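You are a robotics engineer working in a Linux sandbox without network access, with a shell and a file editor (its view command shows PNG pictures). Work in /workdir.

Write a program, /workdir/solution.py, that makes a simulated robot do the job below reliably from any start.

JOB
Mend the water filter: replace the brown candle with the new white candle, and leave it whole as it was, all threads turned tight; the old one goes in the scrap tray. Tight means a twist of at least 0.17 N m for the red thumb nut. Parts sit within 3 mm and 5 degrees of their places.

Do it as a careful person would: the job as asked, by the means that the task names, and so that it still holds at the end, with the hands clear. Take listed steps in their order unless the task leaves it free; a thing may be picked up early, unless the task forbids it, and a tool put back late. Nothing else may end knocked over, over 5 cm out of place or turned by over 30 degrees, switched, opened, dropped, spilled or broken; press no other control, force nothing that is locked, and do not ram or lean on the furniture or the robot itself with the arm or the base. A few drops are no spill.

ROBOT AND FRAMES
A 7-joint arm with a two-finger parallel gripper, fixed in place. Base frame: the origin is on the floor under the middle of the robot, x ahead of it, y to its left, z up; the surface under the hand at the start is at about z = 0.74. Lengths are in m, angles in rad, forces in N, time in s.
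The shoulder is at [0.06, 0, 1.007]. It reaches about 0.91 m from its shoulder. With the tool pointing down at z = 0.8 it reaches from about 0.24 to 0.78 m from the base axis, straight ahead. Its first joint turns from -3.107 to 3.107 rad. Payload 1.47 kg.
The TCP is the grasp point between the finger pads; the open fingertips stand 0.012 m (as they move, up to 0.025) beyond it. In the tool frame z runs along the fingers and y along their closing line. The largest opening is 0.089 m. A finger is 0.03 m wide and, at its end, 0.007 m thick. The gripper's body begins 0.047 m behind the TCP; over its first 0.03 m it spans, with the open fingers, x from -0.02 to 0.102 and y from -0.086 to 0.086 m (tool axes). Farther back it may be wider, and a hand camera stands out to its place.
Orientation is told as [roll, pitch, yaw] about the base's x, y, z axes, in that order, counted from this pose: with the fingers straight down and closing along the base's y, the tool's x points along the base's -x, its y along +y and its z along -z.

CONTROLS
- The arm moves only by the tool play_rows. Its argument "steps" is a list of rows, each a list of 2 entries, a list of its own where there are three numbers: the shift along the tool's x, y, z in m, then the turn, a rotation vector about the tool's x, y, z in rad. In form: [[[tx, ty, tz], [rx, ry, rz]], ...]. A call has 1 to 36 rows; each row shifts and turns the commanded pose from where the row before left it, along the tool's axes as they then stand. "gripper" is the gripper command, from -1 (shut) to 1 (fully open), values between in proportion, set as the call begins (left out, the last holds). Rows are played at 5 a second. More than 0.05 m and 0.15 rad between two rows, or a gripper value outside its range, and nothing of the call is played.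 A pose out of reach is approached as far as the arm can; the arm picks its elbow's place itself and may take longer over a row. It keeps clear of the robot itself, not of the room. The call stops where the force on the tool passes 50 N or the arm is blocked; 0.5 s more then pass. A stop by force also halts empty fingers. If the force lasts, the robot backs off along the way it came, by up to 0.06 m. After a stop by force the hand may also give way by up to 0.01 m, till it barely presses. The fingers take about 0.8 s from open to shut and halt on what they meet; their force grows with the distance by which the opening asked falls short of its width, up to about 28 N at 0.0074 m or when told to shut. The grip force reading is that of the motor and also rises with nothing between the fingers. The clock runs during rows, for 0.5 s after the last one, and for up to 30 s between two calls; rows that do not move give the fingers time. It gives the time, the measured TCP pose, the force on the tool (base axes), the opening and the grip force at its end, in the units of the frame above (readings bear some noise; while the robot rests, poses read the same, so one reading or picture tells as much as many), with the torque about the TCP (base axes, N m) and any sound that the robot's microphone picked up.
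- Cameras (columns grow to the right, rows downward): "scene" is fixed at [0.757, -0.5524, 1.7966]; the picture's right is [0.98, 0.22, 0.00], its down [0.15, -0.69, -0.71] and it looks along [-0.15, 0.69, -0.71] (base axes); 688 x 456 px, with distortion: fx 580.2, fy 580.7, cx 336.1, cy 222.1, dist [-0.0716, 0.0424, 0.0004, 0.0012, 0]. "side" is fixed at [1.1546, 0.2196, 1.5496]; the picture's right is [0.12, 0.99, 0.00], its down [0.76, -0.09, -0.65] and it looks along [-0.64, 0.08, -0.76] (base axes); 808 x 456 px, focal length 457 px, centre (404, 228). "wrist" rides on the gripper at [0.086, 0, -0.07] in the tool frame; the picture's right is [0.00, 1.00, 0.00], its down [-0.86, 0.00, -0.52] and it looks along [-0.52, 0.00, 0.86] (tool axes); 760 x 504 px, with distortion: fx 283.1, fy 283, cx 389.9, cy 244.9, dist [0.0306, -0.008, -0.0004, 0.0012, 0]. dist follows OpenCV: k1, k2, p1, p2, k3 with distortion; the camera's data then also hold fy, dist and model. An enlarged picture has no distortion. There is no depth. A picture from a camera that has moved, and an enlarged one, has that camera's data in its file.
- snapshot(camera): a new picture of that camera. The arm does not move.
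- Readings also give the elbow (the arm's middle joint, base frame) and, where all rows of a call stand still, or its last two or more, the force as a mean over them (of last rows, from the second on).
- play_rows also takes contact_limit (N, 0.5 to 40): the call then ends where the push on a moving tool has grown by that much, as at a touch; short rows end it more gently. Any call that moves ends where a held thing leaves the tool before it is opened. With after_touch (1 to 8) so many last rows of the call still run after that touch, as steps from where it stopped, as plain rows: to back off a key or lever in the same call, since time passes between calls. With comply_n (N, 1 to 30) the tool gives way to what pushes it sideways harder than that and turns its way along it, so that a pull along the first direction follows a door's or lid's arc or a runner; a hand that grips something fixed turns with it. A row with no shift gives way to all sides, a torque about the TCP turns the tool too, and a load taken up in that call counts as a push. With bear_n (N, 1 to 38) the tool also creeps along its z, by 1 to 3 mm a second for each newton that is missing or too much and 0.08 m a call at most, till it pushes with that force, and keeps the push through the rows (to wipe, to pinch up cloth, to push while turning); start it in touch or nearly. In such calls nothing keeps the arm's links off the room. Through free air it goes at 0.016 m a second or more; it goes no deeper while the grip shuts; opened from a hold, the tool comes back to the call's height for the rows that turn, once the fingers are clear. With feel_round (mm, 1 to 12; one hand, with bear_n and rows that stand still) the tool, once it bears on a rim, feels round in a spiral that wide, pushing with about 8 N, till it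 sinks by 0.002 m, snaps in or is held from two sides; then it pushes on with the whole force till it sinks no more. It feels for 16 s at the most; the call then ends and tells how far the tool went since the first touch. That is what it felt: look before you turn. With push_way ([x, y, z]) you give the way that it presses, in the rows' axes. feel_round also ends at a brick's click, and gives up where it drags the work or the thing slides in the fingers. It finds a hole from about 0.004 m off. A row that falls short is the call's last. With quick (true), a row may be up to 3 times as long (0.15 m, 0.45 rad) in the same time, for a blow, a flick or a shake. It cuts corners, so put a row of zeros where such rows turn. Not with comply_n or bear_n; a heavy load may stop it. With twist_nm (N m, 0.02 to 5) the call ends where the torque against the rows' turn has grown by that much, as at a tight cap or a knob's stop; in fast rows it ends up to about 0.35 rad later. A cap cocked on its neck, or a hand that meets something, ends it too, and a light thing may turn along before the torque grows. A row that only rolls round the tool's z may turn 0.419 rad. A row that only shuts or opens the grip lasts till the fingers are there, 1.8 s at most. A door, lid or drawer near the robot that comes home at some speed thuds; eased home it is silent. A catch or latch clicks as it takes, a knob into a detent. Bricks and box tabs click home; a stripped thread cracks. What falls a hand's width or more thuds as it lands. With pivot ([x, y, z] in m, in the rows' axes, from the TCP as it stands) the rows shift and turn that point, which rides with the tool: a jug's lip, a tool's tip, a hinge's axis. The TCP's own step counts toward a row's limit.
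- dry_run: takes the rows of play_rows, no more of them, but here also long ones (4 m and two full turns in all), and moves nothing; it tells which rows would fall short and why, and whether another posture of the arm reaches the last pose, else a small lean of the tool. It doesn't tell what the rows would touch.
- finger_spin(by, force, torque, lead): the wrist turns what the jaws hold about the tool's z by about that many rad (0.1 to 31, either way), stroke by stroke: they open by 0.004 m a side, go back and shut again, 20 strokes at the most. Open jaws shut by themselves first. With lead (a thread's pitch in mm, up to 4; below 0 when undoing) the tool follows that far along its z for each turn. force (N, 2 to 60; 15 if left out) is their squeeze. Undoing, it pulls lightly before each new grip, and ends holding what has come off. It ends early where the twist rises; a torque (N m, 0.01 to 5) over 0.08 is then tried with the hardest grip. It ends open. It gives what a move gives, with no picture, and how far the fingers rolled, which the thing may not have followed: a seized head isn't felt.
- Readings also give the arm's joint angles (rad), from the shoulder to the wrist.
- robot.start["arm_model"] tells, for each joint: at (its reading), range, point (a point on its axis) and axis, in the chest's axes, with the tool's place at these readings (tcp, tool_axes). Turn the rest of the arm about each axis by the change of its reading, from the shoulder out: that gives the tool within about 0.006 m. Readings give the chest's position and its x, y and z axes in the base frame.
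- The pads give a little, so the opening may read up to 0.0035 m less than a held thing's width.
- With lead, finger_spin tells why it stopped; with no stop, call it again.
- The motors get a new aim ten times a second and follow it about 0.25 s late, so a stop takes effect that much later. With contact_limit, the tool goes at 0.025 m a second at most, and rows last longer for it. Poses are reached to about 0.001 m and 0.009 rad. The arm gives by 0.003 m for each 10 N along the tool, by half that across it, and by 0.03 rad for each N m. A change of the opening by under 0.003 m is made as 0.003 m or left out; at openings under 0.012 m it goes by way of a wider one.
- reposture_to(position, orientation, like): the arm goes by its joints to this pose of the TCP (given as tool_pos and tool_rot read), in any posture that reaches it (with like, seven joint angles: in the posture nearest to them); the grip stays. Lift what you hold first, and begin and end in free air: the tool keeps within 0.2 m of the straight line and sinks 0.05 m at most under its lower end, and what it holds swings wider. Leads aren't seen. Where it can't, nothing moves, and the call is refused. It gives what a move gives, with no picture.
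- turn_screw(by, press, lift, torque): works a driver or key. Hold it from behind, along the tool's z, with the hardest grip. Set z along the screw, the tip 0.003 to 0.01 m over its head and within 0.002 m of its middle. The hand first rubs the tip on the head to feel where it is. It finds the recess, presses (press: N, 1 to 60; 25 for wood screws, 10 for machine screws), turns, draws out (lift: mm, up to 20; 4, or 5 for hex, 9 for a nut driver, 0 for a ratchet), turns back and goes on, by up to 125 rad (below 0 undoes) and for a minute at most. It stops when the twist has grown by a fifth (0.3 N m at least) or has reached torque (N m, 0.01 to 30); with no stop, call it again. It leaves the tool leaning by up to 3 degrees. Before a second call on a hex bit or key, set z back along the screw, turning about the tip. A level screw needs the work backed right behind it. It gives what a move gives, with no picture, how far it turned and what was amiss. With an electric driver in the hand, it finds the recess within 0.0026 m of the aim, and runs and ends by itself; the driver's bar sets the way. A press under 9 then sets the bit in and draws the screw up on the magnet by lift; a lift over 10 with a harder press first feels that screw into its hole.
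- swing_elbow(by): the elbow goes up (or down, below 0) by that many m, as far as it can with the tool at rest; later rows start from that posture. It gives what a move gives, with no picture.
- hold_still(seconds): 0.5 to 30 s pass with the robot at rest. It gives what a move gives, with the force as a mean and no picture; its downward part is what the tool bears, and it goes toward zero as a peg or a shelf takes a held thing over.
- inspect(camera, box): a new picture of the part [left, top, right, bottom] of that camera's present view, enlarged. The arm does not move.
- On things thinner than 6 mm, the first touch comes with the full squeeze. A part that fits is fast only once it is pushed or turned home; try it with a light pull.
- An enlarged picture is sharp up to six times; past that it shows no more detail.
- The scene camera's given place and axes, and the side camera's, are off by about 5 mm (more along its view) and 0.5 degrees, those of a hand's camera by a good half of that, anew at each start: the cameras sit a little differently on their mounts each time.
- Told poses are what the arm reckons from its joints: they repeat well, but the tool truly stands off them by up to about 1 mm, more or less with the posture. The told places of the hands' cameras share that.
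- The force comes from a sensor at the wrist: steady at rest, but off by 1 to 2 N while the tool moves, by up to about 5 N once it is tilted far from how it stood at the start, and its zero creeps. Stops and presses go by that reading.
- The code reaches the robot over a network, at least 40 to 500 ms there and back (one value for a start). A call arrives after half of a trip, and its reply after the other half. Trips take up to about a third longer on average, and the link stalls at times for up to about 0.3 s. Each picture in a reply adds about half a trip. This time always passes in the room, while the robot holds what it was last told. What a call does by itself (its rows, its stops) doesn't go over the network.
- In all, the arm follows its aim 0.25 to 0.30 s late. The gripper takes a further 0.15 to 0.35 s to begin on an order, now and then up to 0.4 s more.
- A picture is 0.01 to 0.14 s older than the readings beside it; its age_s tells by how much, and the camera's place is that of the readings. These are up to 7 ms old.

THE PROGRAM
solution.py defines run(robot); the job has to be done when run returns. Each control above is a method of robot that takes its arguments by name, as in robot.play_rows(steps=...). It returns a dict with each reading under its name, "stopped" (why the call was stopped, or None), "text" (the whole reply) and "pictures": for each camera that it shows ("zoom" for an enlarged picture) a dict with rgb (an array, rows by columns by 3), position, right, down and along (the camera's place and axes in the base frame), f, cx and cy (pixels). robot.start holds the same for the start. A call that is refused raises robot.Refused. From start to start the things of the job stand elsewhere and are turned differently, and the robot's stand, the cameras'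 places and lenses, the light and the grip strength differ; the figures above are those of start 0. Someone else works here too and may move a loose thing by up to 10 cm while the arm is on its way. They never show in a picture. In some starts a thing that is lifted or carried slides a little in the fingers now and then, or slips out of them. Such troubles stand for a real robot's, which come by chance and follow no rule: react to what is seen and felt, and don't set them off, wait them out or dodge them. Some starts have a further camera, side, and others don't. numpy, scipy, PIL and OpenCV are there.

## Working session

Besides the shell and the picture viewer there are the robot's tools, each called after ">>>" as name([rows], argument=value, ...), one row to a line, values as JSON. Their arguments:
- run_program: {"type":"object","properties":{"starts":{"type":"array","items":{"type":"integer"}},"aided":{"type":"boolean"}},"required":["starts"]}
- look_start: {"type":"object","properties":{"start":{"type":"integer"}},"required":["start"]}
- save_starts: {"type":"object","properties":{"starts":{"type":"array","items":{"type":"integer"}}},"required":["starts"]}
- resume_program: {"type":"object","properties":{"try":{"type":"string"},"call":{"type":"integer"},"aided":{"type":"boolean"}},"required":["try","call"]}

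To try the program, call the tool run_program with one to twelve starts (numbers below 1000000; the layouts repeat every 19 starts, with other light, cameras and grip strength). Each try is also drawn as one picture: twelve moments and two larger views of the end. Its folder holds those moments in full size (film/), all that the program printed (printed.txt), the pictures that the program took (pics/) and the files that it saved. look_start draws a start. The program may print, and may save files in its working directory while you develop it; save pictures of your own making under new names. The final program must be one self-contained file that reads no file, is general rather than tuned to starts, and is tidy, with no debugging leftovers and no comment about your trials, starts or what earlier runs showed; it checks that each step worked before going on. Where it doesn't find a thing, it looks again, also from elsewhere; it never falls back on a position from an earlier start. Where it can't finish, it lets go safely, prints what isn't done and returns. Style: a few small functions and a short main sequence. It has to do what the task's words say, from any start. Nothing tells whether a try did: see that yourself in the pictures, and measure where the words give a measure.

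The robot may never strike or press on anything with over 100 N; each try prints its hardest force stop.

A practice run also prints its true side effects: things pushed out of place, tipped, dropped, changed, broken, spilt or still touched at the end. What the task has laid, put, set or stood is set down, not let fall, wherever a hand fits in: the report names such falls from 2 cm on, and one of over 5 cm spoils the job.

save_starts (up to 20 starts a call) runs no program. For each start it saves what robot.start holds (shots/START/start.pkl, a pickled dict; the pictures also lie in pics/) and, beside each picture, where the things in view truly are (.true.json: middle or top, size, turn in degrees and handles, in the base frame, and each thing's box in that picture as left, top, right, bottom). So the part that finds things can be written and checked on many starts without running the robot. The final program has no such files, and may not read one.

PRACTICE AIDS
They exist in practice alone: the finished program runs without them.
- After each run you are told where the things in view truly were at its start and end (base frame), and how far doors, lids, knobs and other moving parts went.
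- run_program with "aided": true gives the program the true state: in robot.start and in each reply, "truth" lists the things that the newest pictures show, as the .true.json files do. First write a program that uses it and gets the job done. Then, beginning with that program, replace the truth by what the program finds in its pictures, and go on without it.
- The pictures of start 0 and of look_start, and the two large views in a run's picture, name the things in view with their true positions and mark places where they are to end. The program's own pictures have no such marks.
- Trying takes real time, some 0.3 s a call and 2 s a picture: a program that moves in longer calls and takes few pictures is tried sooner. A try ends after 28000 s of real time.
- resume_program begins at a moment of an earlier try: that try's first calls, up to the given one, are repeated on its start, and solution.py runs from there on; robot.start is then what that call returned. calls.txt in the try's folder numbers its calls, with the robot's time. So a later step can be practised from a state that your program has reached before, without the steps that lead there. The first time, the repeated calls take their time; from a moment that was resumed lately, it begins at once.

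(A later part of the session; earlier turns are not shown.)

```bash
cd /workdir && cat src/e_job.py
```

```text
# ---------------------------------------------------------------- looking and travelling

HIGH = 1.06                     # above all that stands on the table
CRUISE = TABLE + FILTER_TOP + 0.017


class Scout:
    """Carries the hand about and keeps the bench up to date."""

    def __init__(self, robot):
        self.robot, self.arm, self.bench = robot, Arm(robot), Bench()
        self.lens = View(robot.start['pictures']['wrist'], (1, 1, 1))
        self.perch = inv(self.arm.pose) @ self.lens.camera
        self.gains, self.mount = None, np.eye(4)
        self.held, self.grip = None, None

    def hang(self):
        """How far the hand, with what it holds, can reach below the TCP."""
        load = apply(self.grip, corners(SHAPES[self.held])) if self.held else np.zeros((1, 3))
        return max(0.03, norm(load, axis=1).max())

    def above(self, pose, level=CRUISE):
        return within_reach(moved(pose, max(0, level + self.hang() - pose[2, 3]) * UP))

    def aloof(self, pose):
        """A pose near this one where the hand can turn without meeting anything tall."""
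        headroom = self.bench.headroom()
        clear = drawn_in(pose, lambda pose: pose[2, 3] > HIGH or under(headroom, pose[:3, 3])[0] > 0.11)
        return clear if norm(clear - pose) < 0.16 else self.above(pose, HIGH)

    def travel(self, goal):
        """Go up, across and down to the goal, clear of the filter and of anything taller."""
        up, over = self.above(self.arm.pose), self.above(goal)
        leave, come = self.aloof(up), self.aloof(over)
        line = np.linspace(leave[:3, 3], come[:3, 3], 20)
        high = line[:, 2].max() > HIGH or under(self.bench.headroom(), line).min() < 0.08
        detour = [self.above(leave, HIGH), self.above(come, HIGH)] if high else []
        for pose in (up, leave, *detour, come, over):
            if norm(pose - self.arm.pose) > 0.01:
                self.arm.go(pose, 0.03 if self.held else 0.04)
        if norm(goal - over) > 0.003 and self.arm.touch(goal, 0.01, 6):
            raise Mishap('the hand met something on its way down')

    def home_yaw(self):
        """The hand's yaw at which the fingers close across the filter's bar."""
        base = self.bench.poses['base']
        return angles(base if wrist_turn(base) < 2.8 else base @ frame(yaw=np.pi))[0]

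    def hover(self, point, yaw=None, level=CRUISE):
        self.travel(self.aloof(self.above(facing(point, self.home_yaw() if yaw is None else yaw), level)))

    def picture(self, points=None, load=True, margin=0.12):
        """A view from the wrist camera, enlarged round the points if there are any."""
        hand = self.arm.pose
        if points is None:
            picture = self.robot.snapshot(camera='wrist')['pictures']['wrist']
        else:
            size = self.lens.size
            pixels = np.clip(self.lens.project(points, hand @ self.perch @ self.mount)[0], 0, size)
            half = size / 2 * np.clip((np.ptp(pixels, axis=0) / size).max() + margin, 0.2, 0.99)
            centre = np.clip((pixels.min(0) + pixels.max(0)) / 2, half, size - 1 - half)
            box = [int(edge) for edge in (*(centre - half), *(centre + half))]
            picture = self.robot.inspect(camera='wrist', box=box)['pictures']['zoom']
        if self.gains is None:
            self.gains = grey_gains(picture['rgb'])
        ahead = [(solid, hand) for solid in hand_shape(self.arm.reading['opening'])[:3]]
        if self.held and load:
            ahead += [(solid, hand @ self.grip) for solid in SHAPES[self.held]]
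        return View(picture, self.gains, self.mount, ahead)

    def close_up(self, name, pose, margin=0.12):
        return self.picture(apply(pose, corners(traced(self.bench.solids(name)))), margin=margin)

    def overviews(self, point):
        """Views from high up: round the point, then round the filter, then over the whole table."""
        base = self.bench.poses['base']
        places = [point] + [apply(base, (x, -0.1, 0)) for x in (-0.2, 0.2)] * bool(base[2, 3] > 0)
        places += [SHOULDER + 0.45 * np.array([np.cos(a), np.sin(a), 0]) for a in (0.5, -0.3, 1.2)]
        for place, flip in product(places, (0, np.pi)):
            self.hover(place, angles(frame(place, self.home_yaw() + flip))[0], HIGH)
            view = self.picture()
            self.bench.chart(view)
            yield view

    def glance(self, name):
        """Look from where the hand is whether a thing is still about where it was, and note its pose."""
        bench, pose = self.bench, self.bench.poses[name]
        slack = PEGGED if name in PARTS and bench.above_seat(name) < 0.03 else FLAT
        score, pose, _ = fit([self.close_up(name, pose)], bench.solids(name), pose, slack, bench.others(name))
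        if score > 0.5:
            bench.put(name, pose)
        return score > 0.5

    def clues(self, name, point):
        """Where a thing may be: on its seat if it went missing there, else as the overviews suggest."""
        if name in PARTS and norm((self.bench.seat(name)[:3, 3] - point)[:2]) < 0.01:
            yield self.bench.seat(name)
        for view in self.overviews(point):
            score, pose = self.bench.locate(name, view)
            if score > 0.3:
                yield pose

    def search(self, name, point):
        """Find a thing that went missing near the point, looking at each clue from two sides."""
        for clue in self.clues(name, point):
            near, views = self.bench.middle(name, clue), []
            for turn in (-1, 1):
                self.hover(near, mid_yaw(near) + turn)
                views.append(self.close_up(name, clue, 0.22))
            score, pose = self.bench.pinpoint(name, views, clue)
            if score > 0.56:
                return self.bench.put(name, pose)
        raise Stuck(f'the {name} is nowhere to be seen')

    def find(self, name):
        """Make sure where a thing is."""
        if name in self.bench.riders('base'):
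            with suppress(Stuck):
                self.find('base')
        elif name in self.bench.poses:
            self.hover(self.bench.middle(name))
        if name not in self.bench.poses:
            self.search(name, self.arm.pose[:3, 3])
        elif not self.glance(name):
            self.search(name, self.bench.middle(name))

    def calibrate(self, pose):
        """Look at the filter from four sides, which tells both its pose and how the camera is mounted."""
        views = []
        for turn in (2.3, 0.8, -0.8, -2.3):
            self.hover(pose[:3, 3], mid_yaw(pose[:3, 3]) + turn)
            views.append(self.close_up('base', pose))
        score, pose, mount = fit(views, self.bench.solids('base'), pose, (0.01, 0.01, 0.0005, 0, 0, 0.1),
                                 mount_slack=(0.003,) * 3 + (0.006,) * 3)
        if score > 0.6:
            self.mount = mount
            self.bench.put('base', pose)
        return score > 0.6

    def survey(self):
        """Find the filter, the new candle and the tray, and chart the table round them."""
        bench = self.bench
        bench.poses = {'base': frame(-UP)}
        bench.poses.update({name: bench.seat(name) for name in PARTS if name != 'white candle'})
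        scene = self.robot.start['pictures']['scene']
        score, pose = bench.locate('base', View(scene, grey_gains(scene['rgb'])))
        if score > 0.3:
            bench.put('base', pose)
        point = apply(pose, (0, -0.08, 0)) if score > 0.3 else self.arm.pose[:3, 3]
        self.arm.unwind(within_reach(facing((*point[:2], HIGH + 0.03), self.home_yaw())))
        for view in self.overviews(point):
            score, pose = bench.locate('base', view)
            if score > 0.55 and self.calibrate(pose):
                break
        else:
            raise Stuck('the filter is nowhere to be seen')
        views = list(islice(self.overviews(apply(bench.poses['base'], (0, -0.08, 0))), 2))
        for name in ('tray', 'white candle'):
            score, pose = max((bench.locate(name, view) for view in views), key=SCORE)
            if score > 0.3:
                bench.put(name, pose)
            self.find(name)


# ---------------------------------------------------------------- handling the parts

STANDOFF = 0.055
SWING = 2.6                     # half a stroke of the wrist
TIGHT = 0.2                     # N m


def backed(pose, distance):
    return moved(pose, distance * pose[:3, 2])


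def squared(grip, point):
    """A part's pose in the hand once the fingers, shut at this point of it, have brought its axis between them."""
    between = np.array([1, 0, 1])
    square = moved(grip, 0, np.cross(grip[:3, 2], grip[:3, 2] * between))
    return moved(square, apply(grip, point) * between - apply(square, point))


class Fitter(Scout):
    """Takes the parts off and puts them on."""

    def choose(self, name, options):
        """Of (penalty, hand pose) pairs, the reachable pose with the least penalty, crowding and turning."""
        yaw = angles(self.arm.pose)[0] if self.held else self.home_yaw()
        crowding = self.bench.crowding(name, PARTS[name].width + 0.02)
        ranked = [(penalty + crowding(pose) + 0.002 * abs(angles(pose)[0] - yaw), pose)
                  for penalty, pose in options if wrist_turn(pose) < 2.85 and not overreach(moved(pose, 0.04 * UP))]
        for _, pose in sorted(ranked, key=lambda option: option[0])[:40]:
            if self.arm.can_reach(pose):
                return pose
        raise Stuck(f'the arm does not reach where the {name} is or has to go')

    def grasp(self, name, yaw, pitch=0.0):
        """The hand's pose that holds a part, with the fingertips clear of what it rests on."""
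        part, pose = PARTS[name], self.bench.poses[name]
        hand = backed(frame(apply(pose, part.hold[int(tilt(pose) > 0.7)] * UP), yaw, pitch), part.depth)
        sunk = lowest(pose, part.solids) + 0.0005 - lowest(hand, hand_shape(part.width))
        return backed(hand, max(sunk, 0) / np.cos(pitch))

    def grasps(self, name):
        """Ways to take a part. A fallen one is taken leaning toward its top, to be tipped upright."""
        pose = self.bench.poses[name]
        lean = -0.35 if name in NUTS else -0.5
        if tilt(pose) > 2.5:
            ways = [(0, yaw, lean) for yaw in YAWS]
        elif tilt(pose) > 0.3:
            yaw = heading(-pose[:3, 2])
            ways = [(0, yaw, lean * min(tilt(pose), 1)), (0.02, yaw, 0), (0.03, yaw + np.pi, 0)]
        else:
            yaws = heading(pose[:3, 0]) + YAWS[::12] if name == 'housing' else self.home_yaw() + YAWS
            ways = [(0.1 * pitch, yaw, pitch) for yaw in yaws for pitch in (0, 0.25)]
        return [(penalty, self.grasp(name, yaw, pitch)) for penalty, yaw, pitch in ways]

    def reach_for(self, name, yaw, pitch):
        """Bring the open fingers round a part, after a last look at it."""
        self.arm.open(PARTS[name].width + 0.02)
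        self.travel(within_reach(backed(self.grasp(name, yaw, pitch), STANDOFF)))
        before = self.bench.poses[name]
        if not self.glance(name) or norm(self.bench.poses[name][:3, 3] - before[:3, 3]) > 0.015:
            raise Mishap('it is no longer where it was')
        goal = self.grasp(name, yaw, pitch)
        self.arm.go(within_reach(backed(goal, STANDOFF - 0.005)), exact=True)
        if self.arm.touch(goal):
            raise Mishap('the fingers met something on their way')
        self.arm.go(goal, exact=True)

    def let_go(self, name):
        self.arm.open(PARTS[name].width + 0.02)
        self.arm.go(within_reach(backed(self.arm.pose, STANDOFF)), 0.02)

    def regrips(self, name, way):
        """Grip a nut again and again, with the wrist wound back to turn it off (way 1) or on (-1).

        Each time it gives what the wrist's torque read with the fingers open.
        """
        arm, yaw = self.arm, mid_yaw(self.bench.seat(name)[:3, 3]) - way * SWING
        self.reach_for(name, yaw, 0)
        for _ in range(16):
            zero = arm.twist
            arm.shut(PARTS[name].width)
            yield zero
            arm.open(PARTS[name].width + 0.01)
            arm.spin(yaw - angles(arm.pose)[0])
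            arm.go(self.grasp(name, yaw))
        raise Mishap('it turns without coming to an end')

    def stroke(self, name, way, **limit):
        """Turn the gripped nut through the wrist's range, following its thread; true if it ran freely."""
        height = self.bench.above_seat(name)
        rise = np.clip(height + way * 2 * SWING * LEAD, 0, THREAD) - height
        self.bench.poses[name] = moved(self.bench.seat(name), (height + rise) * UP)
        return self.arm.spin(way * 2 * SWING, rise, **limit)

    def unscrew(self, name):
        """Turn a nut till a light pull lifts it off its stud; gives the hand's pose before that pull."""
        for _ in self.regrips(name, 1):
            self.stroke(name, 1)
            if self.bench.above_seat(name) > THREAD - 0.0002:
                hand = self.arm.pose
                if not self.arm.touch(moved(hand, 0.012 * UP), 0.002, 5):
                    return hand
                self.arm.go(hand)

    def run_down(self, name):
        """Turn a nut on till it bears, and ease it again, so that it does not tip the housing."""
        for _ in self.regrips(name, -1):
            if not self.stroke(name, -1, twist_nm=0.1):
                self.arm.spin(min(0.6, 2.9 - wrap(angles(self.arm.pose)[0] - mid_yaw(self.arm.pose[:3, 3]))))
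                return self.let_go(name)

    def twist_home(self, name):
        """Turn a nut on in small steps till it has borne the twist that makes it tight four times."""
        firm = 0
        for zero in self.regrips(name, -1):
            for _ in range(int(2 * SWING / 0.15)):
                self.arm.play([[[0, 0, 0], [0, 0, 0.15]]])
                firm += self.arm.twist - zero > TIGHT
                if firm == 4:
                    return self.let_go(name)

    def pick(self, name):
        bench, arm = self.bench, self.arm
        if name in NUTS and name in bench.riders('base'):
            hand = self.unscrew(name)
        else:
            self.reach_for(name, *angles(self.choose(name, self.grasps(name)))[:2])
            arm.shut(PARTS[name].width)
            hand = arm.pose
        self.held, self.grip = name, squared(inv(hand) @ bench.poses.pop(name), PARTS[name].hold[0] * UP)
        arm.go(self.above(moved(hand, 0.02 * UP)), 0.012)

    def check_grip(self):
        """See how the held part sits in the fingers now."""
        hand, solids = self.arm.pose, SHAPES[self.held]
        view = self.picture(apply(hand @ self.grip, corners(solids)), load=False)
        guesses = [hand @ frame(-drop * UP, pitch=swing) @ self.grip for drop in (0, 0.012, 0.028) for swing in (0, -0.25, 0.25)]
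        score, pose = best_fit([view], solids, guesses, (0.002, 0.001, 0.005, 0.005, 0.1, 0.03),
                               self.bench.others(), hand)
        if score > 0.35:
            self.grip = inv(hand) @ pose

    def righting(self):
        """The hand's pitch that stands the held part up or, if that is too much, lays it level."""
        needed = wrap(-np.arctan2(self.grip[0, 2], self.grip[2, 2]))
        pitch = next(angle for angle in wrap(needed + np.array([0, -1, 1, 2]) * np.pi / 2) if -0.5 < angle < 1.3)
        return min(pitch, 1.08)

    def release(self):
        name, self.held = self.held, None
        self.bench.poses[name] = settled(self.arm.pose @ self.grip, SHAPES[name])
        self.let_go(name)

    def set_down(self, spots, pitches):
        """Lower the held part by touch on the best of the spots, and let go."""
        name, options = self.held, []
        fingers = hand_shape(PARTS[name].width)
        for yaw, pitch in product(angles(self.arm.pose)[0] + YAWS[::2], pitches):
            turn = frame(yaw=yaw, pitch=pitch)
            foot = apply(turn @ self.grip, middle(SHAPES[name]))
            foot[2] = min(lowest(turn @ self.grip, SHAPES[name]), lowest(turn, fingers) + 0.001)
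            options += [(0.2 * norm(spot - spots[0]) + 0.2 * abs(pitch - pitches[0]), moved(turn, spot - foot))
                        for spot in spots]
        goal = self.choose(name, options)
        self.travel(moved(goal, 0.035 * UP))
        self.arm.touch(moved(goal, 0.008 * UP))
        self.arm.touch(moved(goal, -min(0.005, lowest(goal, fingers) - spots[0][2]) * UP), 0.002, 3)
        if self.arm.pose[2, 3] > goal[2, 3] + 0.012:
            raise Mishap('it met something above the place where it was to stand')
        self.release()

    def park(self):
        """Set the held part on a bare spot of the table, as upright as the hand can turn it."""
        for _ in chain(range(3), self.overviews(self.arm.pose[:3, 3])):
            for aim in self.bench.free_spots(self.held)[:1]:
                self.hover(aim, angles(self.arm.pose)[0])
                self.bench.chart(self.picture())
                spots = [spot for spot in self.bench.free_spots(self.held) if norm(spot - aim) < 0.08]
                if spots:
                    self.check_grip()
                    return self.set_down(spots, [self.righting()])
        raise Stuck('there is no bare spot on the table')

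    def scrap(self):
        self.find('tray')
        self.check_grip()
        spot = self.bench.poses['tray'][:3, 3] + 0.004 * UP
        level = min(wrap(-np.arctan2(self.grip[0, 2], self.grip[2, 2]) + np.arange(4) * np.pi / 2), key=abs)
        self.set_down([spot, spot + 0.012 * inward(spot)], level + np.arange(8) * 0.09)

    def seating(self):
        """The hand's pose that puts the held part in its place on the base."""
        seat, pitch = self.bench.seat(self.held), self.righting()
        yaw = self.home_yaw()
        if self.held == 'housing':
            yaw -= wrap(heading((frame(pitch=pitch) @ self.grip)[:3, 0]), np.pi)
        turn = frame(yaw=yaw, pitch=pitch)
        return moved(turn, seat[:3, 3] - (turn @ self.grip)[:3, 3])

    def press_home(self, goal):
        """Lower the held part to the goal, feeling for the way where it lands on a rim; true if it got there."""
        self.arm.touch(moved(goal, -0.004 * UP), 0.002, 5)
        for _ in range(3):
            if self.arm.pose[2, 3] > goal[2, 3] + 0.0035:
                self.arm.play([STILL] * 30, bear_n=8, feel_round=4)
        return self.arm.pose[2, 3] < goal[2, 3] + 0.0035

    def mount_part(self):
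        """Put the held part on its peg or studs; if it won't go on, park it to take it afresh."""
        name, arm = self.held, self.arm
        rest = THREAD * (name in NUTS) * UP
        for _ in range(3):
            self.find('base')
            self.check_grip()
            if tilt(self.grip) > 0.25:
                break
            goal = self.seating()
            self.travel(moved(goal, (PARTS[name].entry + 0.006) * UP))
            if self.press_home(moved(goal, rest)):
                self.release()
                self.bench.poses[name] = moved(self.bench.seat(name), rest)
                return
            arm.go(self.above(arm.pose), 0.012)
        self.park()

    def back_off(self):
        """After a mishap: leave whatever the fingers are at. A part that got away has to be searched for."""
        if self.held and not self.arm.still_holds():
            self.held = None
        if not self.held:
            self.arm.open(max(self.arm.reading['opening'] + 0.012, 0.04))
        self.arm.go(self.above(self.arm.pose), 0.012)

    def until(self, name, done, action):
        """Look at a part and act on it, again and again, till it is seen to be done."""
        for _ in range(10):
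            try:
                if not self.held:
                    self.find(name)
                    if done():
                        return
                action()
            except Mishap as mishap:
                print(f'The {name}: {mishap}. Trying again.')
                self.back_off()
        raise Stuck(f'the {name} would not go to its place')

    def bring(self, name, done, deliver):
        def action():
            if not self.held:
                self.pick(name)
            deliver()
        self.until(name, done, action)

    def set_aside(self, name):
        def stands_clear():
            pose = self.bench.poses[name]
            return tilt(pose) < 0.2 and not self.bench.over('base', pose[:3, 3], (0.09, 0.07))
        self.bring(name, stands_clear, self.park)

    def throw_out(self, name):
        def in_tray():
            point = self.bench.middle(name)
            return self.bench.over('tray', point, (0.04, 0.045)) and point[2] < TABLE + 0.05
        self.bring(name, in_tray, self.scrap)

    def put_on(self, name):
        def on_its_seat():
            return self.bench.above_seat(name) < 0.003 + THREAD * (name in NUTS)
        self.bring(name, on_its_seat, lambda: self.park() if tilt(self.grip) > 0.25 else self.mount_part())

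    def screw(self, name, how):
        """Turn a nut on in the given way, and see that it is down on the housing then."""
        turned = []
        self.until(name, lambda: turned and self.bench.above_seat(name) < 0.0018, lambda: turned.append(how(name)))

    def finish(self):
        """Look once more at the tray and the filter, and take the hand away."""
        self.throw_out('brown candle')
        self.find('base')
        self.hover(apply(self.bench.poses['base'], (0, -0.12, 0)), level=HIGH)

    def give_up(self):
        """Set down what is held, and take the hand away."""
        def lower_here():
            self.arm.touch(moved(self.arm.pose, (TABLE + 0.025 - self.arm.pose[2, 3]) * UP))
            self.release()
        for step in (self.back_off, self.park, lower_here, self.back_off):
            with suppress(Mishap, Stuck, self.robot.Refused):
                if self.held or step == self.back_off:
                    step()


def run(robot):
    fitter = Fitter(robot)
    steps = [('find the parts', fitter.survey),
             *((f'take off the {name}', partial(fitter.set_aside, name)) for name in (*NUTS, 'housing')),
             ('put the brown candle in the tray', partial(fitter.throw_out, 'brown candle')),
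             *((f'put on the {name}', partial(fitter.put_on, name)) for name in ('white candle', 'housing', *NUTS)),
             *((f'run down the {name}', partial(fitter.screw, name, fitter.run_down)) for name in NUTS),
             *((f'tighten the {name}', partial(fitter.screw, name, fitter.twist_home)) for name in NUTS * 2),
             ('check the filter', fitter.finish)]
    for k, (title, step) in enumerate(steps):
        try:
            step()
        except (Mishap, Stuck, robot.Refused) as trouble:
            print(f'Stopped: {trouble}. Not done: {", ".join(title for title, _ in steps[k:])}.')
            return fitter.give_up()
    print('The filter is mended.')
```

```bash
cd /workdir && cat w/build.sh w/sub.py w/dev.py src/z_debug.py src/z_inject.py src/z_state.py w/state.py; ls; ls -d runs/* tries/* 2>/dev/null | tail -30
```

```text
#!/bin/bash
cd /workdir; cat src/[a-y]_*.py > solution.py
for f in "$@"; do cat src/$f.py >> solution.py; done
python3 -c "import ast;ast.parse(open('solution.py').read())" && wc -l solution.py
def sub(f, a, b, n=1):
    f={'A':'a_shapes','B':'b_sight','C':'c_arm','D':'d_bench','E':'e_job','Z':'z_debug'}.get(f,f); f='/workdir/src/%s.py'%f
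    s=open(f).read(); assert s.count(a)>=1, (f,a)
    if n==1: assert s.count(a)==1, (f,a,s.count(a))
    open(f,'w').write(s.replace(a,b))
import sys, json, glob, numpy as np, cv2, time
from PIL import Image
sys.path.insert(0,'/workdir/w')
from mont import mont
for _f in sorted(glob.glob('/workdir/src/[a-y]_*.py')): exec(compile(open(_f).read(),_f,'exec'))
def load(f):
    f=f.replace('.png','')
    p=json.load(open(f+'.json')); p={k:(np.array(v) if isinstance(v,list) else v) for k,v in p.items()}; p['rgb']=np.array(Image.open(f+'.png').convert('RGB')); return p
def autogain(p):
    a=p['rgb'].reshape(-1,3).astype(float)+1
    m=(a.min(1)>100)&(a.max(1)/a.min(1)<1.4); l=np.log(a[m,0]/a[m,2]); t=np.percentile(l,25); k=abs(l-t)<0.03
    c=np.median(a[m][k],0); return c[1]/c
CAM=np.eye(4); CAM[:3,:3]=np.array([[0,1,0],[-0.8565,0,-0.5161],[-0.5161,0,0.8565]]).T; CAM[:3,3]=[0.086,0,-0.07]
def toolof(v): return v.camera@inv(CAM)
def truth(s):
    T={}
    for c in ('wrist','side','scene'):
        try: L=json.load(open(f'/workdir/shots/{s}/pics/000_{c}.true.json'))['things']
        except Exception: continue
        for t in L: T[t['name']]=t
    return T
def draw(v,items,up=1,others=()):
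    im=np.clip(v.rgb,0,255).astype(np.uint8).copy()
    if up!=1: im=cv2.resize(im,None,fx=up,fy=up,interpolation=cv2.INTER_CUBIC)
    for s,pose in list(items)+v.hand:
        pts,n=v.outline(s,pose,120); P=apply(pose,pts)
        seen=v.sight(P,[(a,b) for a,b in list(items)+list(others) if not (a is s and b is pose)])[0] if (s,id(pose)) not in [(a,id(b)) for a,b in v.hand] else np.ones(len(P),bool)
        for (u,w),k in zip((v.project(P)[0]+0.5)*up-0.5,seen):
            if k and 0<=u<im.shape[1]-1 and 0<=w<im.shape[0]-1: im[int(round(w)),int(round(u))]=(0,255,0) if s.colour in v.maps else (255,0,255); im[int(round(w)),int(round(u))+1 if u<im.shape[1]-2 else 0]=(0,255,0) if s.colour in v.maps else (255,0,255)
    return im
def maps_img(v):
    m=v.maps; col={'red':(255,0,0),'brown':(170,90,0),'brass':(255,255,0),'blue':(0,80,255),'white':(255,255,255),'black':(0,120,0),'table':(90,90,90)}
    return np.clip(sum(m[k][...,None]*np.array(c) for k,c in col.items()),0,255).astype(np.uint8)
def pics(r,kind): return sorted(glob.glob(f'/workdir/runs/{r}/pics/*_{kind}.png'))
exec(open('/workdir/w/recs.py').read())
import zlib
def bench_of(st):
    b=Bench(); b.poses=dict(st['poses']); b.ground=np.frombuffer(zlib.decompress(st['ground']),np.uint8).reshape(GRID.shape[:2]).copy(); return b
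def ground_img(b,extra=None):
    im=np.array([(0,0,0),(170,170,170),(200,150,60),(40,60,140)],np.uint8)[b.ground]
    im[b.heights()>TABLE+0.001]=(220,40,40)
    if extra is not None: im[extra]=(0,200,0)
    return np.ascontiguousarray(im.transpose(1,0,2)[::-1,::-1])
def picfiles(r): return sorted((f for f in glob.glob(f'/workdir/runs/{r}/pics/*.png') if not f.split('/')[-1].startswith('000')),key=lambda f:int(f.split('/')[-1].split('_')[0]))
def view_of(r,rec,load_held=True):
    st=rec['state']; p=load(picfiles(r)[rec['pic']-1]); hand=frame(st['reading']['tool_pos'],*st['reading']['tool_rot'][::-1])
    ahead=[(s,hand) for s in hand_shape(st['reading']['opening'])[:3]]
    if st['held'] and load_held: ahead+=[(s,hand@st['grip']) for s in SHAPES[st['held']]]
    return View(p,st['gains'] if st['gains'] is not None else grey_gains(p['rgb']),st['mount'],ahead)


# ================= DEBUG
import time as _time, functools as _ft
from PIL import Image as _Image
_S = {'job': None, 'n': 0, 'depth': 0, 'truth': {}}
def _clock(): return _S['job'].arm.reading['clock'] if _S['job'] else 0
def _log(*a):
    with open('log.txt', 'a') as f: print('%6.1f' % _clock(), ' ' * _S['depth'], *a, file=f)
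_print = print
def print(*a, **k):
    if 'file' not in k: _log('PRINT', *a); a = ('%.0f' % _clock(), *a)
    _print(*a, **k)
def _p(pose): return None if pose is None else '(%.4f %.4f %.4f y%.2f t%.2f)' % (*pose[:3, 3], heading(pose[:3, 0]), tilt(pose))
def _draw(v, solids, pose, others=()):
    im = np.clip(v.rgb, 0, 255).astype(np.uint8).copy()
    for pts, n, goal, found in v.matches(solids, pose, others, 0.0015):
        for (u, w), f in zip(v.project(apply(pose, pts))[0], found):
            cv2.circle(im, (int(round(u)), int(round(w))), 1, (0, 255, 0) if f else (255, 0, 255), -1)
    return im
def _save(tag, views, solids, pose, others=()):
    _S['n'] += 1
    _Image.fromarray(np.hstack([_draw(v, solids, pose, others) for v in views])).save('d%03d_%s.jpg' % (_S['n'], tag.replace(' ', '_')), quality=80)
    return 'd%03d' % _S['n']
def _name(solids):
    return '+'.join(s.colour for s in solids[:2]) + ('+%d' % len(solids) if len(solids) > 3 else '')
_fit, _best = fit, best_fit
def fit(views, solids, pose, slack, others=(), axes=np.eye(4), mount_slack=(0,) * 6, reaches=FINE):
    r = _fit(views, solids, pose, slack, others, axes, mount_slack, reaches)
    if reaches is FINE:
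        _log('fit', _name(solids), '%.2f' % r[0], _p(r[1]), 'd', ((r[1] - pose)[:3, 3] * 1000).round(1), _save(_name(solids), views[:2], solids, r[1], others),
             *(['mount', (r[2][:3, 3] * 1000).round(1)] if mount_slack[0] else []))
    return r
def best_fit(views, solids, guesses, slack, others=(), axes=np.eye(4)):
    t = _time.process_time(); r = _best(views, solids, guesses, slack, others, axes)
    _log('best', _name(solids), len(guesses), '%.1fs %.2f' % (_time.process_time() - t, r[0]), _p(None if r[1] is None else inv(axes) @ r[1]), _save(_name(solids), views, solids, r[1], others) if r[1] is not None else '')
    return r
def _trace(cls, name):
    f = getattr(cls, name)
    def g(self, *a, **k):
        _log(name, *[x for x in a if isinstance(x, str)], _p(self.grip) if name in ('release', 'park', 'mount_part', 'scrap') else ''); _S['depth'] += 1
        try: return f(self, *a, **k)
        finally: _S['depth'] -= 1
    setattr(cls, name, g)
for _n in 'survey search set_aside throw_out put_on screw run_down twist_home pick park scrap mount_part release back_off finish give_up'.split(): _trace(Fitter, _n)
_init = Fitter.__init__
class _Spy:
    def __init__(s, r): s._r = r
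    def __getattr__(s, k):
        f = getattr(s._r, k)
        if k not in ('snapshot', 'inspect'): return f
        def g(**a):
            r = f(**a); _S['truth'] = r.get('truth') or []; return r
        return g
def _i(self, robot): _init(self, _Spy(robot)); _S['job'] = self
def _true(name, pose):
    key = {'left nut': 'red thumb nut', 'right nut': 'red thumb nut', 'housing': 'filter housing', 'base': 'filter base', 'tray': 'scrap tray'}.get(name, name)
    c = apply(pose, (0, 0, corners(SHAPES[name])[:, 2].max() / 2))
    if name == 'base': c = apply(pose, (0, -0.0085, 0.074))
    T = sorted((t for t in _S['truth'] if t['name'] == key), key=lambda t: norm(np.array(t.get('centre', t.get('top'))) - c))
    if T: _log('   true', name, ((c - T[0].get('centre', T[0].get('top'))) * 1000).round(1), 'tilt', T[0].get('tilt'), round(np.degrees(tilt(pose))))
_put = Bench.put
def _pu(self, name, pose): _put(self, name, pose); _true(name, pose)
Bench.put = _pu
_cg = Fitter.check_grip
def _c(self): _cg(self); _true(self.held, self.arm.pose @ self.grip)
Fitter.check_grip = _c
Fitter.__init__ = _i
_play = Arm.play
def _pl(self, rows, **o):
    try: return _play(self, rows, **o)
    finally:
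        r = self.reading
        if r['stopped'] or 'bear_n' in o or 'twist_nm' in o or abs(rows[0][1][2]) > 0.04 and self.width and not any(rows[0][0][:2]):
            if 'bear_n' in o: _log('  TEXT', ' '.join(l for l in r['text'].split('\n') if 'feel' in l or 'felt' in l or 'touch' in l)[:300])
            _log('.', len(rows), *o.values(), r['tool_pos'], 'j7', r['joint angles'][-1], 'F', r['contact_force'], 'T', r['wrist_torque'][2], 'o', r['opening'], r['gripper_force'], (r['stopped'] or '')[:50])
Arm.play = _pl
# ---- state dumps
import pickle as _pk, zlib as _zl, sys as _sys, base64 as _b64
_S.update(calls=0, pics=0)
def _ga(s, k):
    f = getattr(s._r, k)
    if k in ('start', 'Refused'): return f
    def g(**a):
        _S['calls'] += 1
        r = f(**a)
        if k in ('snapshot', 'inspect'): _S['truth'] = r.get('truth') or []; _S['pics'] += 1
        return r
    return g
_Spy.__getattr__ = _ga
def _state(j):
    return dict(poses=dict(j.bench.poses), ground=_zl.compress(j.bench.ground.tobytes()), gains=j.gains, mount=j.mount, held=j.held, grip=j.grip,
                width=j.arm.width, perch=j.perch, reading={k: v for k, v in j.arm.reading.items() if k not in ('pictures', 'truth', 'arm_model')}, calls=_S['calls'])
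def _dump(**rec):
    with open('recs.pkl', 'ab') as f: _pk.dump(rec, f)
_picture = Scout.picture
def _pic(self, *a, **k):
    st = _state(self); v = _picture(self, *a, **k)
    fr = _sys._getframe(1); chain = []
    while fr and len(chain) < 8: chain.append((fr.f_code.co_name, fr.f_locals.get('name') if isinstance(fr.f_locals.get('name'), str) else None)); fr = fr.f_back
    _dump(kind='pic', pic=_S['pics'], chain=chain, state=st, truth=_S['truth'], n=_S['n'] + 1)
    return v
Scout.picture = _pic
def _mark(name):
    f = getattr(Fitter, name)
    def g(self, *a):
        _dump(kind='step', step=(name, *[getattr(x, '__name__', x) for x in a]), state=_state(self)); _log('CALL', _S['calls']); return f(self, *a)
    setattr(Fitter, name, g)
for _n in 'set_aside throw_out put_on screw finish'.split(): _mark(_n)
def _restore(j, st):
    j.bench.poses = dict(st['poses']); j.bench.ground = np.frombuffer(_zl.decompress(st['ground']), np.uint8).reshape(GRID.shape[:2]).copy()
    j.gains, j.mount, j.held, j.grip, j.arm.width = st['gains'], st['mount'], st['held'], st['grip'], st['width']

_done = set()
def _drop(f, tag, pitch=0, z=None, shift=(0, 0, 0)):
    if tag in _done: return
    _done.add(tag); pose = f.arm.pose; xyz = pose[:3, 3] + shift
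    f.arm.go(frame(xyz, angles(pose)[0], pitch))
    if z: f.arm.touch(frame((*xyz[:2], z), angles(pose)[0], pitch), 0.01, 6)
    f.arm.width = None; _play(f.arm, [STILL] * 3, gripper=1)
    if z: f.arm.go(frame(xyz, angles(pose)[0], pitch))
    _play(f.arm, [STILL], gripper=-1)
    f.robot.snapshot(camera='scene'); _S['pics'] += 0
    _log('INJECT', tag, xyz.round(3), [(t['name'], t.get('centre'), t.get('tilt')) for t in _S['truth'] if f.held.split()[-1] in t['name']])
    raise Mishap('injected drop ' + tag)
_cg2 = Fitter.check_grip
def _c2(self):
    _cg2(self); k = int(abs(self.robot.start['tool_pos'][0]) * 1e4 + self.gains[0] * 1e4) % 2; who = _sys._getframe(1).f_code.co_name
    if k == 0:
        if self.held == 'left nut' and who == 'park': _drop(self, 'nut high')
        if self.held == 'housing' and who == 'park': _drop(self, 'housing topple', 0.7, 0.85)
        if self.held == 'brown candle': _drop(self, 'brown over tray', 0.4)
        if self.held == 'right nut' and who == 'mount_part': _drop(self, 'nut over base', 0, None, (0.01, 0.02, 0))
    else:
        if self.held == 'right nut' and who == 'park': _drop(self, 'nut side', 0.95, 0.8)
        if self.held == 'housing' and who == 'park': _drop(self, 'housing high')
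        if self.held == 'white candle' and who == 'mount_part': _drop(self, 'white over base', 0, None, (0.004, 0.003, 0))
        if self.held == 'housing' and who == 'mount_part': _drop(self, 'housing over base', 0, None, (0.003, 0.002, 0))
Fitter.check_grip = _c2
_pk2 = Fitter.pick
def _p2(self, name):
    _pk2(self, name); k = int(abs(self.robot.start['tool_pos'][0]) * 1e4 + self.gains[0] * 1e4) % 2
    if k == 0 and name == 'white candle': _drop(self, 'white topple', 0.6, 0.83)
Fitter.pick = _p2
_run = run
class _Short(Exception): pass
def _sc(self, *a): raise Stuck('test ends')
Fitter.screw = _sc

_STATE = _pk.loads(_b64.b64decode('gASV+hMAAAAAAAB9lCiMBXBvc2VzlH2UKIwEYmFzZZSMFm51bXB5Ll9jb3JlLm11bHRpYXJyYXmUjAxfcmVjb25zdHJ1Y3SUk5SMBW51bXB5lIwHbmRhcnJheZSTlEsAhZRDAWKUh5RSlChLAUsESwSGlGgHjAVkdHlwZZSTlIwCZjiUiYiHlFKUKEsDjAE8lE5OTkr/////Sv////9LAHSUYolDgOSRIed6JuY/JyqRFzwY5z8AAAAAAAAAANyrYJKnqeI/JSqRFzwY57/jkSHneibmPwAAAAAAAAAA4c9ITKnH0j8AAAAAAAAAAAAAAAAAAAAAAAAAAAAA8D/GyzBxA67nPwAAAAAAAAAAAAAAAAAAAAAAAAAAAAAAAAAAAAAAAPA/lHSUYowEdHJheZRoBmgJSwCFlGgLh5RSlChLAUsESwSGlGgTiUOAmWUaJXw36r8fR/xtUlnivwAAAAAAAAAAiEUM2Y7O5j8fR/xtUlniP5llGiV8N+q/AAAAAAAAAABgp/MU0XLIPwAAAAAAAAAAAAAAAAAAAAAAAAAAAADwP65H4XoUruc/AAAAAAAAAAAAAAAAAAAAAAAAAAAAAAAAAAAAAAAA8D+UdJRijAxicm93biBjYW5kbGWUaAZoCUsAhZRoC4eUUpQoSwFLBEsEhpRoE4lDgFDlEem/CO8/2Alyfc81zz9b0oO7MgjnPWtJ7oTPzeY/1wlyfc81z79X5RHpvwjvP39A1SKk7xA+le5oPBxuyD+y/083DGbVPcXoJuN9IBG+/f//////7z8ZCEQNm8XnPwAAAAAAAAAAAAAAAAAAAAAAAAAAAAAAAAAAAAAAAPA/lHSUYowMd2hpdGUgY2FuZGxllGgGaAlLAIWUaAuHlFKUKEsBSwRLBIaUaBOJQ4BUPXouHSfmP4/vrG6gF+c/AAAAAAAAAACWhIHHJKriP5PvrG6gF+e/UD16Lh0n5j8AAAAAAAAAAMByqAYQzNI/AAAAAAAAAAAAAAAAAAAAAAAAAAAAAPA/xUFVwH6o6D8AAAAAAAAAAAAAAAAAAAAAAAAAAAAAAAAAAAAAAADwP5R0lGKMB2hvdXNpbmeUaAZoCUsAhZRoC4eUUpQoSwFLBEsEhpRoE4lDgIs/heT9IeY/9dUmSIkc5z8AAAAAAAAAAPs6nh5equI/9tUmSIkc57+IP4Xk/SHmPwAAAAAAAAAAn3a0n1XH0j8AAAAAAAAAAAAAAAAAAAAAAAAAAAAA8D8MgnEuPaToPwAAAAAAAAAAAAAAAAAAAAAAAAAAAAAAAAAAAAAAAPA/lHSUYowIbGVmdCBudXSUaAZoCUsAhZRoC4eUUpQoSwFLBEsEhpRoE4lDgOC7O7PTJuY/xY+26+YX5z8AAAAAAAAAACvnzZlhpOE/xY+26+YX57/duzuz0ybmPwAAAAAAAAAA8OBb99vm1D8AAAAAAAAAAAAAAAAAAAAAAAAAAAAA8D+NFBcusyXsPwAAAAAAAAAAAAAAAAAAAAAAAAAAAAAAAAAAAAAAAPA/lHSUYowJcmlnaHQgbnV0lGgGaAlLAIWUaAuHlFKUKEsBSwRLBIaUaBOJQ4Ak0xvZSybmP7pJqThpGOc/AAAAAAAAAACLKufy8q/jP7xJqThpGOe/IdMb2Usm5j8AAAAAAAAAAC8YNsPkqdA/AAAAAAAAAAAAAAAAAAAAAAAAAAAAAPA/xOCiVTci7D8AAAAAAAAAAAAAAAAAAAAAAAAAAAAAAA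AAAAAAAADwP5R0lGJ1jAZncm91bmSUQkUIAAB4nO3d7XriKhRAYcX7v+dWjUoSQtiwgQ1Z68c5M32shLckfiRjbzciIiIiIiIiIiIiIiIiIiIiIiIiIiIiIiIiIiIiIiIiIiIiIiIiIiIiIiIiIiIiIiIiIiIiIiIiIiIiIiIiIiIiIiIiIiIiIiIiIiIiatdjV+8tMtgeCbRQ505oPUt1AkskdWksqdR1sTKkLoqVJ3VJrGyqy2EVSF0Nq4zqUlilVBfSUqC6DJaK1TWwdKjOsdz4nFpU51gptzGdHtUphEsSNZym1ZlD4s2spkp1pnC/YyXAejbqQV7bKq51X7BazU41faooFlbpWENbNcYa26otFlbpWINbVcIKa41u1QFrXKuWWMNbNcRadsLmM1SsGdb466qW1V5rAqtmWBPsg82wprBqhPWYYB+8NcKa4Xj1rBqWp4VVutYsVlWxFq1prKpivR/85rGqifV+rjCRVUWsu9ccVvWwsMqycpNYVcOacF1Vw5rSqhKWbzXoOfpQ1a3yL2gwdymEYStz7+dUt8rfCc29+1XfyuXO934JrI1V5ow/d6A94+xqUAWscqZ8CaqwlXjazpRVHaljK9nEL0EVsZJM/hJUcatkgOwHhQr1s0ojsGTVaR9M5jJl1eHYLtGyZdXiPZmI1YmES95bW1SJKt0qanFBq9OOtg6rdK1LWp3shUcijytaZS4uZ+mBsBZVntWOxdS6sma1gXndjZXTQPasVlqvfdDK+QmLVp6WqcdBm1ZfHo5XAi2s0rUsWdl6frXXwio9S89FrVvdh7dyn/7/1MDKilbmsvGwwlpKSN/X3L2dnmVafbTe/6tn5dVb6lZywHJetayyz8Ias3p5vXfCvZaS1aahrXy0BladuZSstinJHL6fOihW8IFQyeqsKbSULBLep2/sVoxVzSqvwbSUZi1ZV82wtLX6WlXfHxWlXG+r+gcvPSslqnyrkbS0sAqqjqWl1RvqWX0sHa3eTq8aYGlo9WZ61wJLQas307smWMVv1vRWWmqEVaTV2+gbWJLMY2nvgyX+1rFUoT4fmp97t9fCKrxf21ixLc/YP0t/CKaxolZOqpV+332x8qxiGq8zigVWWVqGsaLbvZyATZ6nyqlau1gpVslc4gEmwvLP7udaZWhZxYpvtXMSrsxBhsGKAzgn0cr9iXTCEludbPQWK8Z1dDlcjpZJLLHVMVfZSANgnexWQavw95T+WOxjnW2yopVQyx5WllU2lkRrPKuwVviWs2OlbHT6g6GuljWstK1WxUrXMoaVutmPNCtlLVtYqVu91YrdcFasdKvnE/MkK9WlNarV3V9c8ZvpDW0IS2j1LGh12/x9RqwMq+Cby7dbhpYZqyiWE21uUCswo/XXJsJ6rg2904OfIWVaovvuqPX+95f5OutF9BtydRsVKxtnDcUnAI+1vCH9L2tQWbmIpsTq+INuE7XMWcW1yqyO//Fuklb6MO2wIlpCmdBO6+7BTzP3blk+dtPP9dFbV8FDXPD3xZxpSUa1gJXjFNIKf/hVVEs2dEurA6wcqyDWwai/m5Yu6f5Ywg0+xjoc9lBLOHR/LOkG58zkN0jZyM2g3lu95PK3+OiQFR03tLasW/2Wlsve4pfT7vvOPtjwq1WyoJsQ/fpZvT/WImeTg0+zTkferK2sgRsA+f1Wlur7DCnT8LWqDaLbw+NqanUrH622zX6TvaOWglL6LBQed2vbhLa55XMGf9wWw+g2rlWPD6gZ1qojVvm2C6YwqtVtVKs+HxP10Pzng4kDNhpJP811lTIH6Xgu/LOsDxPeeBWl1ElIF/LBpRMtZELpQSVMQ2z1CF9p0oZmn6bU2Twy19WeqxXONl2q6ESW41XyGdzDKy/b6WxrqnUXaB1f1NsOZ5s61tGvZ3I30av1vdWHq63PujZaz5m64/NmaVYvrtY+q/SxAvM5v3gyzcoFT902rIXWv1TxPmjBqgbWVkvPakastdZqHzzfIw1b1dfyro7bHKzFVpNieb/LynsBup65HKuj0qeqWrtdMK71CBDZkXpWUcsjCcx/9z0ugmVEqw7WU8sDCTJIrCbScoGTj9F9MKB1YmVESwPLha4BOLNaaZ1aTaIVWiehG8S0EqxsaJVinWlFAZbbpFjNoBVYJ+lW729KWldX0Dqe+XJdyimnMa2KWBGrn9mFtLypLF9IsnpeGPb7rVoX1Npixax+K0tiZYGrCMtTWWMdQ32v0ZTthJNo3X/X40atvkSrq1rHslJ6jfg8NfHlClJ9xIa20n9BnWY13hHrVX2rwK8qlR/fezMt1bd67K0GfObwrrKVc1ssj3A0K0Wtg6muHwg/XxRg9Qbyq2wVPLJLDvG9fdbVtQo9ZxjXSkerlpU5LAWtqNUX7Is3sJ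Xeq8SA1Zcs6/lob5hg9dbV77mDSMmwVZlWZLb578kYtirROpnxw/vvJFb5WueTznqfwbRVrlbSvKezytPKUJjCKkfrulZyLRWXwL30dkisw7ra301vhOSaW+3PTvcmENTeanNXvQFEtbXanhTqPXtxLa02WL2nnlFrq+/99Z54Xq2sVmeye086u0ZWPlbvKZckosp8sexfqNR7vmWlYy3nmQuwxl5XrxLX1fft9Vyq0XfCpbR9cPcHGZabw+q25QpaZR2tvlhuHqvbmkvVyntd2HuOisXWVRHWp94T1C2GhdWu6GUywa8nK/aeWpVEWILzz73nVSmB1rgXyihW5HIxq1dFOBezeoWVMKzERQ9Zr1tgJQkrSVhJwkoSVpKwkoSVJKwkYSUJKllYERERERERERERERERERERERERERERERERERERERERERERERERERGRpf4AGLHiFJSMBWdhaW5zlGgGaAlLAIWUaAuHlFKUKEsBSwOFlGgTiUMYHFAmrnRv8D8AAAAAAADwPzMzMzMzM+4/lHSUYowFbW91bnSUaAZoCUsAhZRoC4eUUpQoSwFLBEsEhpRoE4lDgEgzhmD//+8/2fMBa4WxR7/4CppT3n4xP3tcYhQb1FS/nV7/f8e9Rz8Hr+yO3//vP6gUB+a+lna/vHkZXiHKU7/85Rvy5TsxvzTWPGHylnY/d0W1COD/7z+SZwz/QphLvwAAAAAAAAAAAAAAAAAAAAAAAAAAAAAAAAAAAAAAAPA/lHSUYowEaGVsZJROjARncmlwlGgGaAlLAIWUaAuHlFKUKEsBSwRLBIaUaBOJQ4DV4e2fq5joP4/uZAU8eOQ/4yH5pUNcaz8A6B2MjkdbP93wMvRMeOS/LCSGk6OY6D8cUNkBYT5lPwDgHlu8AUm/NsfD0ZnDTb/J7YGHVOpwv3j1b0Dt/+8/YMNLxmlOm78AAAAAAAAAAAAAAAAAAAAAAAAAAAAAAAAAAAAAAADwP5R0lGKMBXRpZ2h0lI+UjAV3aWR0aJROjAVwZXJjaJRoBmgJSwCFlGgLh5RSlChLAUsESwSGlGgTiUOAAN57RmjjM78Z40oZNWXrP7JHfQOmieA/ALwFEhQ/tr/lp4Ns///vPwBFnKUp90M/AHQFbvOpO78ANFUwKqkzPwDOsGvoKEa/ErF+cqWJ4D9ZnEz+NGXrvzBuowG8BbI/AAAAAAAAAAAAAAAAAAAAAAAAAAAAAAAAAAAAAAAA8D+UdJRijAdyZWFkaW5nlH2UKIwHc3RvcHBlZJROjAR0ZXh0lFi2AQAAY2xvY2s6IDU1MC40CnRvb2xfcG9zOiBbMC41NzkzLCAwLjI4OTgsIDAuOTM0XQp0b29sX3JvdDogWzAuMDA1LCAwLjAwNCwgLTAuODA2XQpjb250YWN0X2ZvcmNlOiBbLTAuMSwgMC40LCAwLjNdCndyaXN0X3RvcnF1ZTogWy0wLjA3LCAtMC4wMSwgMC4wXQpvcGVuaW5nOiAwLjA0MzUKZ3JpcHBlcl9mb3JjZTogMC4wCmpvaW50IGFuZ2xlczogWzAuMTM4LCAwLjQ4NSwgMC40NjgsIDEuNTQxLCAtMC4yMjcsIDEuMTY2LCAtMS42ODZdCmVsYm93OiBbMC4yMzMsIDAuMDQ4MSwgMS4yNDM5XQpqb2ludHMgYWxsb3cgYSB0dXJuIGFib3V0IHRoZSB0b29sJ3MgeiBvZjogWzUuMDYxLCAtMS43NDVdCmNoZXN0IHBvc2l0aW9uOiBbMC4wMDAxLCAtMC4wLCAxLjAwN10KY2hlc3QgYXhlczogW1sxLjAsIDAuMCwgMC4wXSwgWzAuMCwgMS4wLCAwLjBdLCBbMC4wLCAwLjAsIDEuMF1dlIwFY2xvY2uUR0CBMzMzMzMzjAh0b29sX3Bvc5RdlChHP+KJoCdSVGFHP9KMFUyYXwdHP+3jU/fO2RdljAh0b29sX3JvdJRdlChHP3R64UeuFHtHP3BiTdLxqfxHv+nKwIMSbphljA1jb250YWN0X2ZvcmNllF2UKEe/uZmZmZmZmkc/2ZmZmZmZmkc/0zMzMzMzM2WMDHdyaXN0X3RvcnF1ZZRdlChHv7HrhR64UexHv4R64UeuFHtHAAAAAAAAAABljAdvcGVuaW5nlEc/pkWhysCDEowNZ3JpcHBlcl9mb3JjZZRHAAAAAAAAAACMDGpvaW50IGFuZ2xlc5RdlChHP8Gp++dsi0RHP98KPXCj1wpHP93ztkWhysFHP/in752yLQ5Hv80OVgQYk3VHP/Kn752yLQ5Hv/r52yLQ5WBljAVlbGJvd5RdlChHP83S8an7521HP6igkC3gDRtHP/PnA6+36RBljClqb2ludHMgYWxsb3cgYSB0dXJuIGFib3V0IH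RoZSB0b29sJ3MgeiBvZpRdlChHQBQ+dsi0OVhHv/vrhR64UexljA5jaGVzdCBwb3NpdGlvbpRdlChHPxo24uscQy1HgAAAAAAAAABHP/AcrAgxJulljApjaGVzdCBheGVzlF2UKF2UKEc/8AAAAAAAAEcAAAAAAAAAAEcAAAAAAAAAAGVdlChHAAAAAAAAAABHP/AAAAAAAABHAAAAAAAAAABlXZQoRwAAAAAAAAAARwAAAAAAAAAARz/wAAAAAAAAZWV1jAVjYWxsc5RNSwF1Lg=='))
def _resumed(robot):
    class R:
        def __getattr__(s, k): return getattr(robot, k)
    r = R(); r.start = dict(robot.start); r.start['pictures'] = robot.snapshot(camera='wrist')['pictures']
    f = Fitter(r); _restore(f, _STATE); _S['calls'] = _STATE['calls'] + 1; _S['pics'] = 1
    return f
# usage: state.py run calls  -> src/z_state.py
import sys,pickle,base64
exec(open('/workdir/w/recs.py').read())
R=recs(sys.argv[1]); c=int(sys.argv[2])
r=[r for r in R if r['state']['calls']==c and r['kind']=='step'] or [r for r in R if r['state']['calls']==c]
r=r[0]; print(r.get('step'),r.get('chain'))
open('/workdir/src/z_state.py','w').write('''
_STATE = _pk.loads(_b64.b64decode(%r))
def _resumed(robot):
    class R:
        def __getattr__(s, k): return getattr(robot, k)
    r = R(); r.start = dict(robot.start); r.start['pictures'] = robot.snapshot(camera='wrist')['pictures']
    f = Fitter(r); _restore(f, _STATE); _S['calls'] = _STATE['calls'] + 1; _S['pics'] = 1
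    return f
''' % base64.b64encode(pickle.dumps(r['state'])).decode())
pics
runs
shots
solution.py
src
src_bak1
start0
w
runs/012_start11
runs/012_start12
runs/012_start13
runs/012_start15
runs/012_start16
runs/012_start17
runs/012_start4
runs/012_start5
runs/012_start7
runs/012_start8
runs/012_start9
runs/013_start16
runs/014_start16
runs/015_start100
runs/015_start101
runs/015_start102
runs/015_start103
runs/015_start104
runs/015_start105
runs/015_start106
runs/015_start107
runs/016_start104
runs/017_start0
runs/017_start1
runs/017_start2
runs/017_start3
runs/017_start4
runs/017_start5
runs/017_start8
runs/017_start9
```

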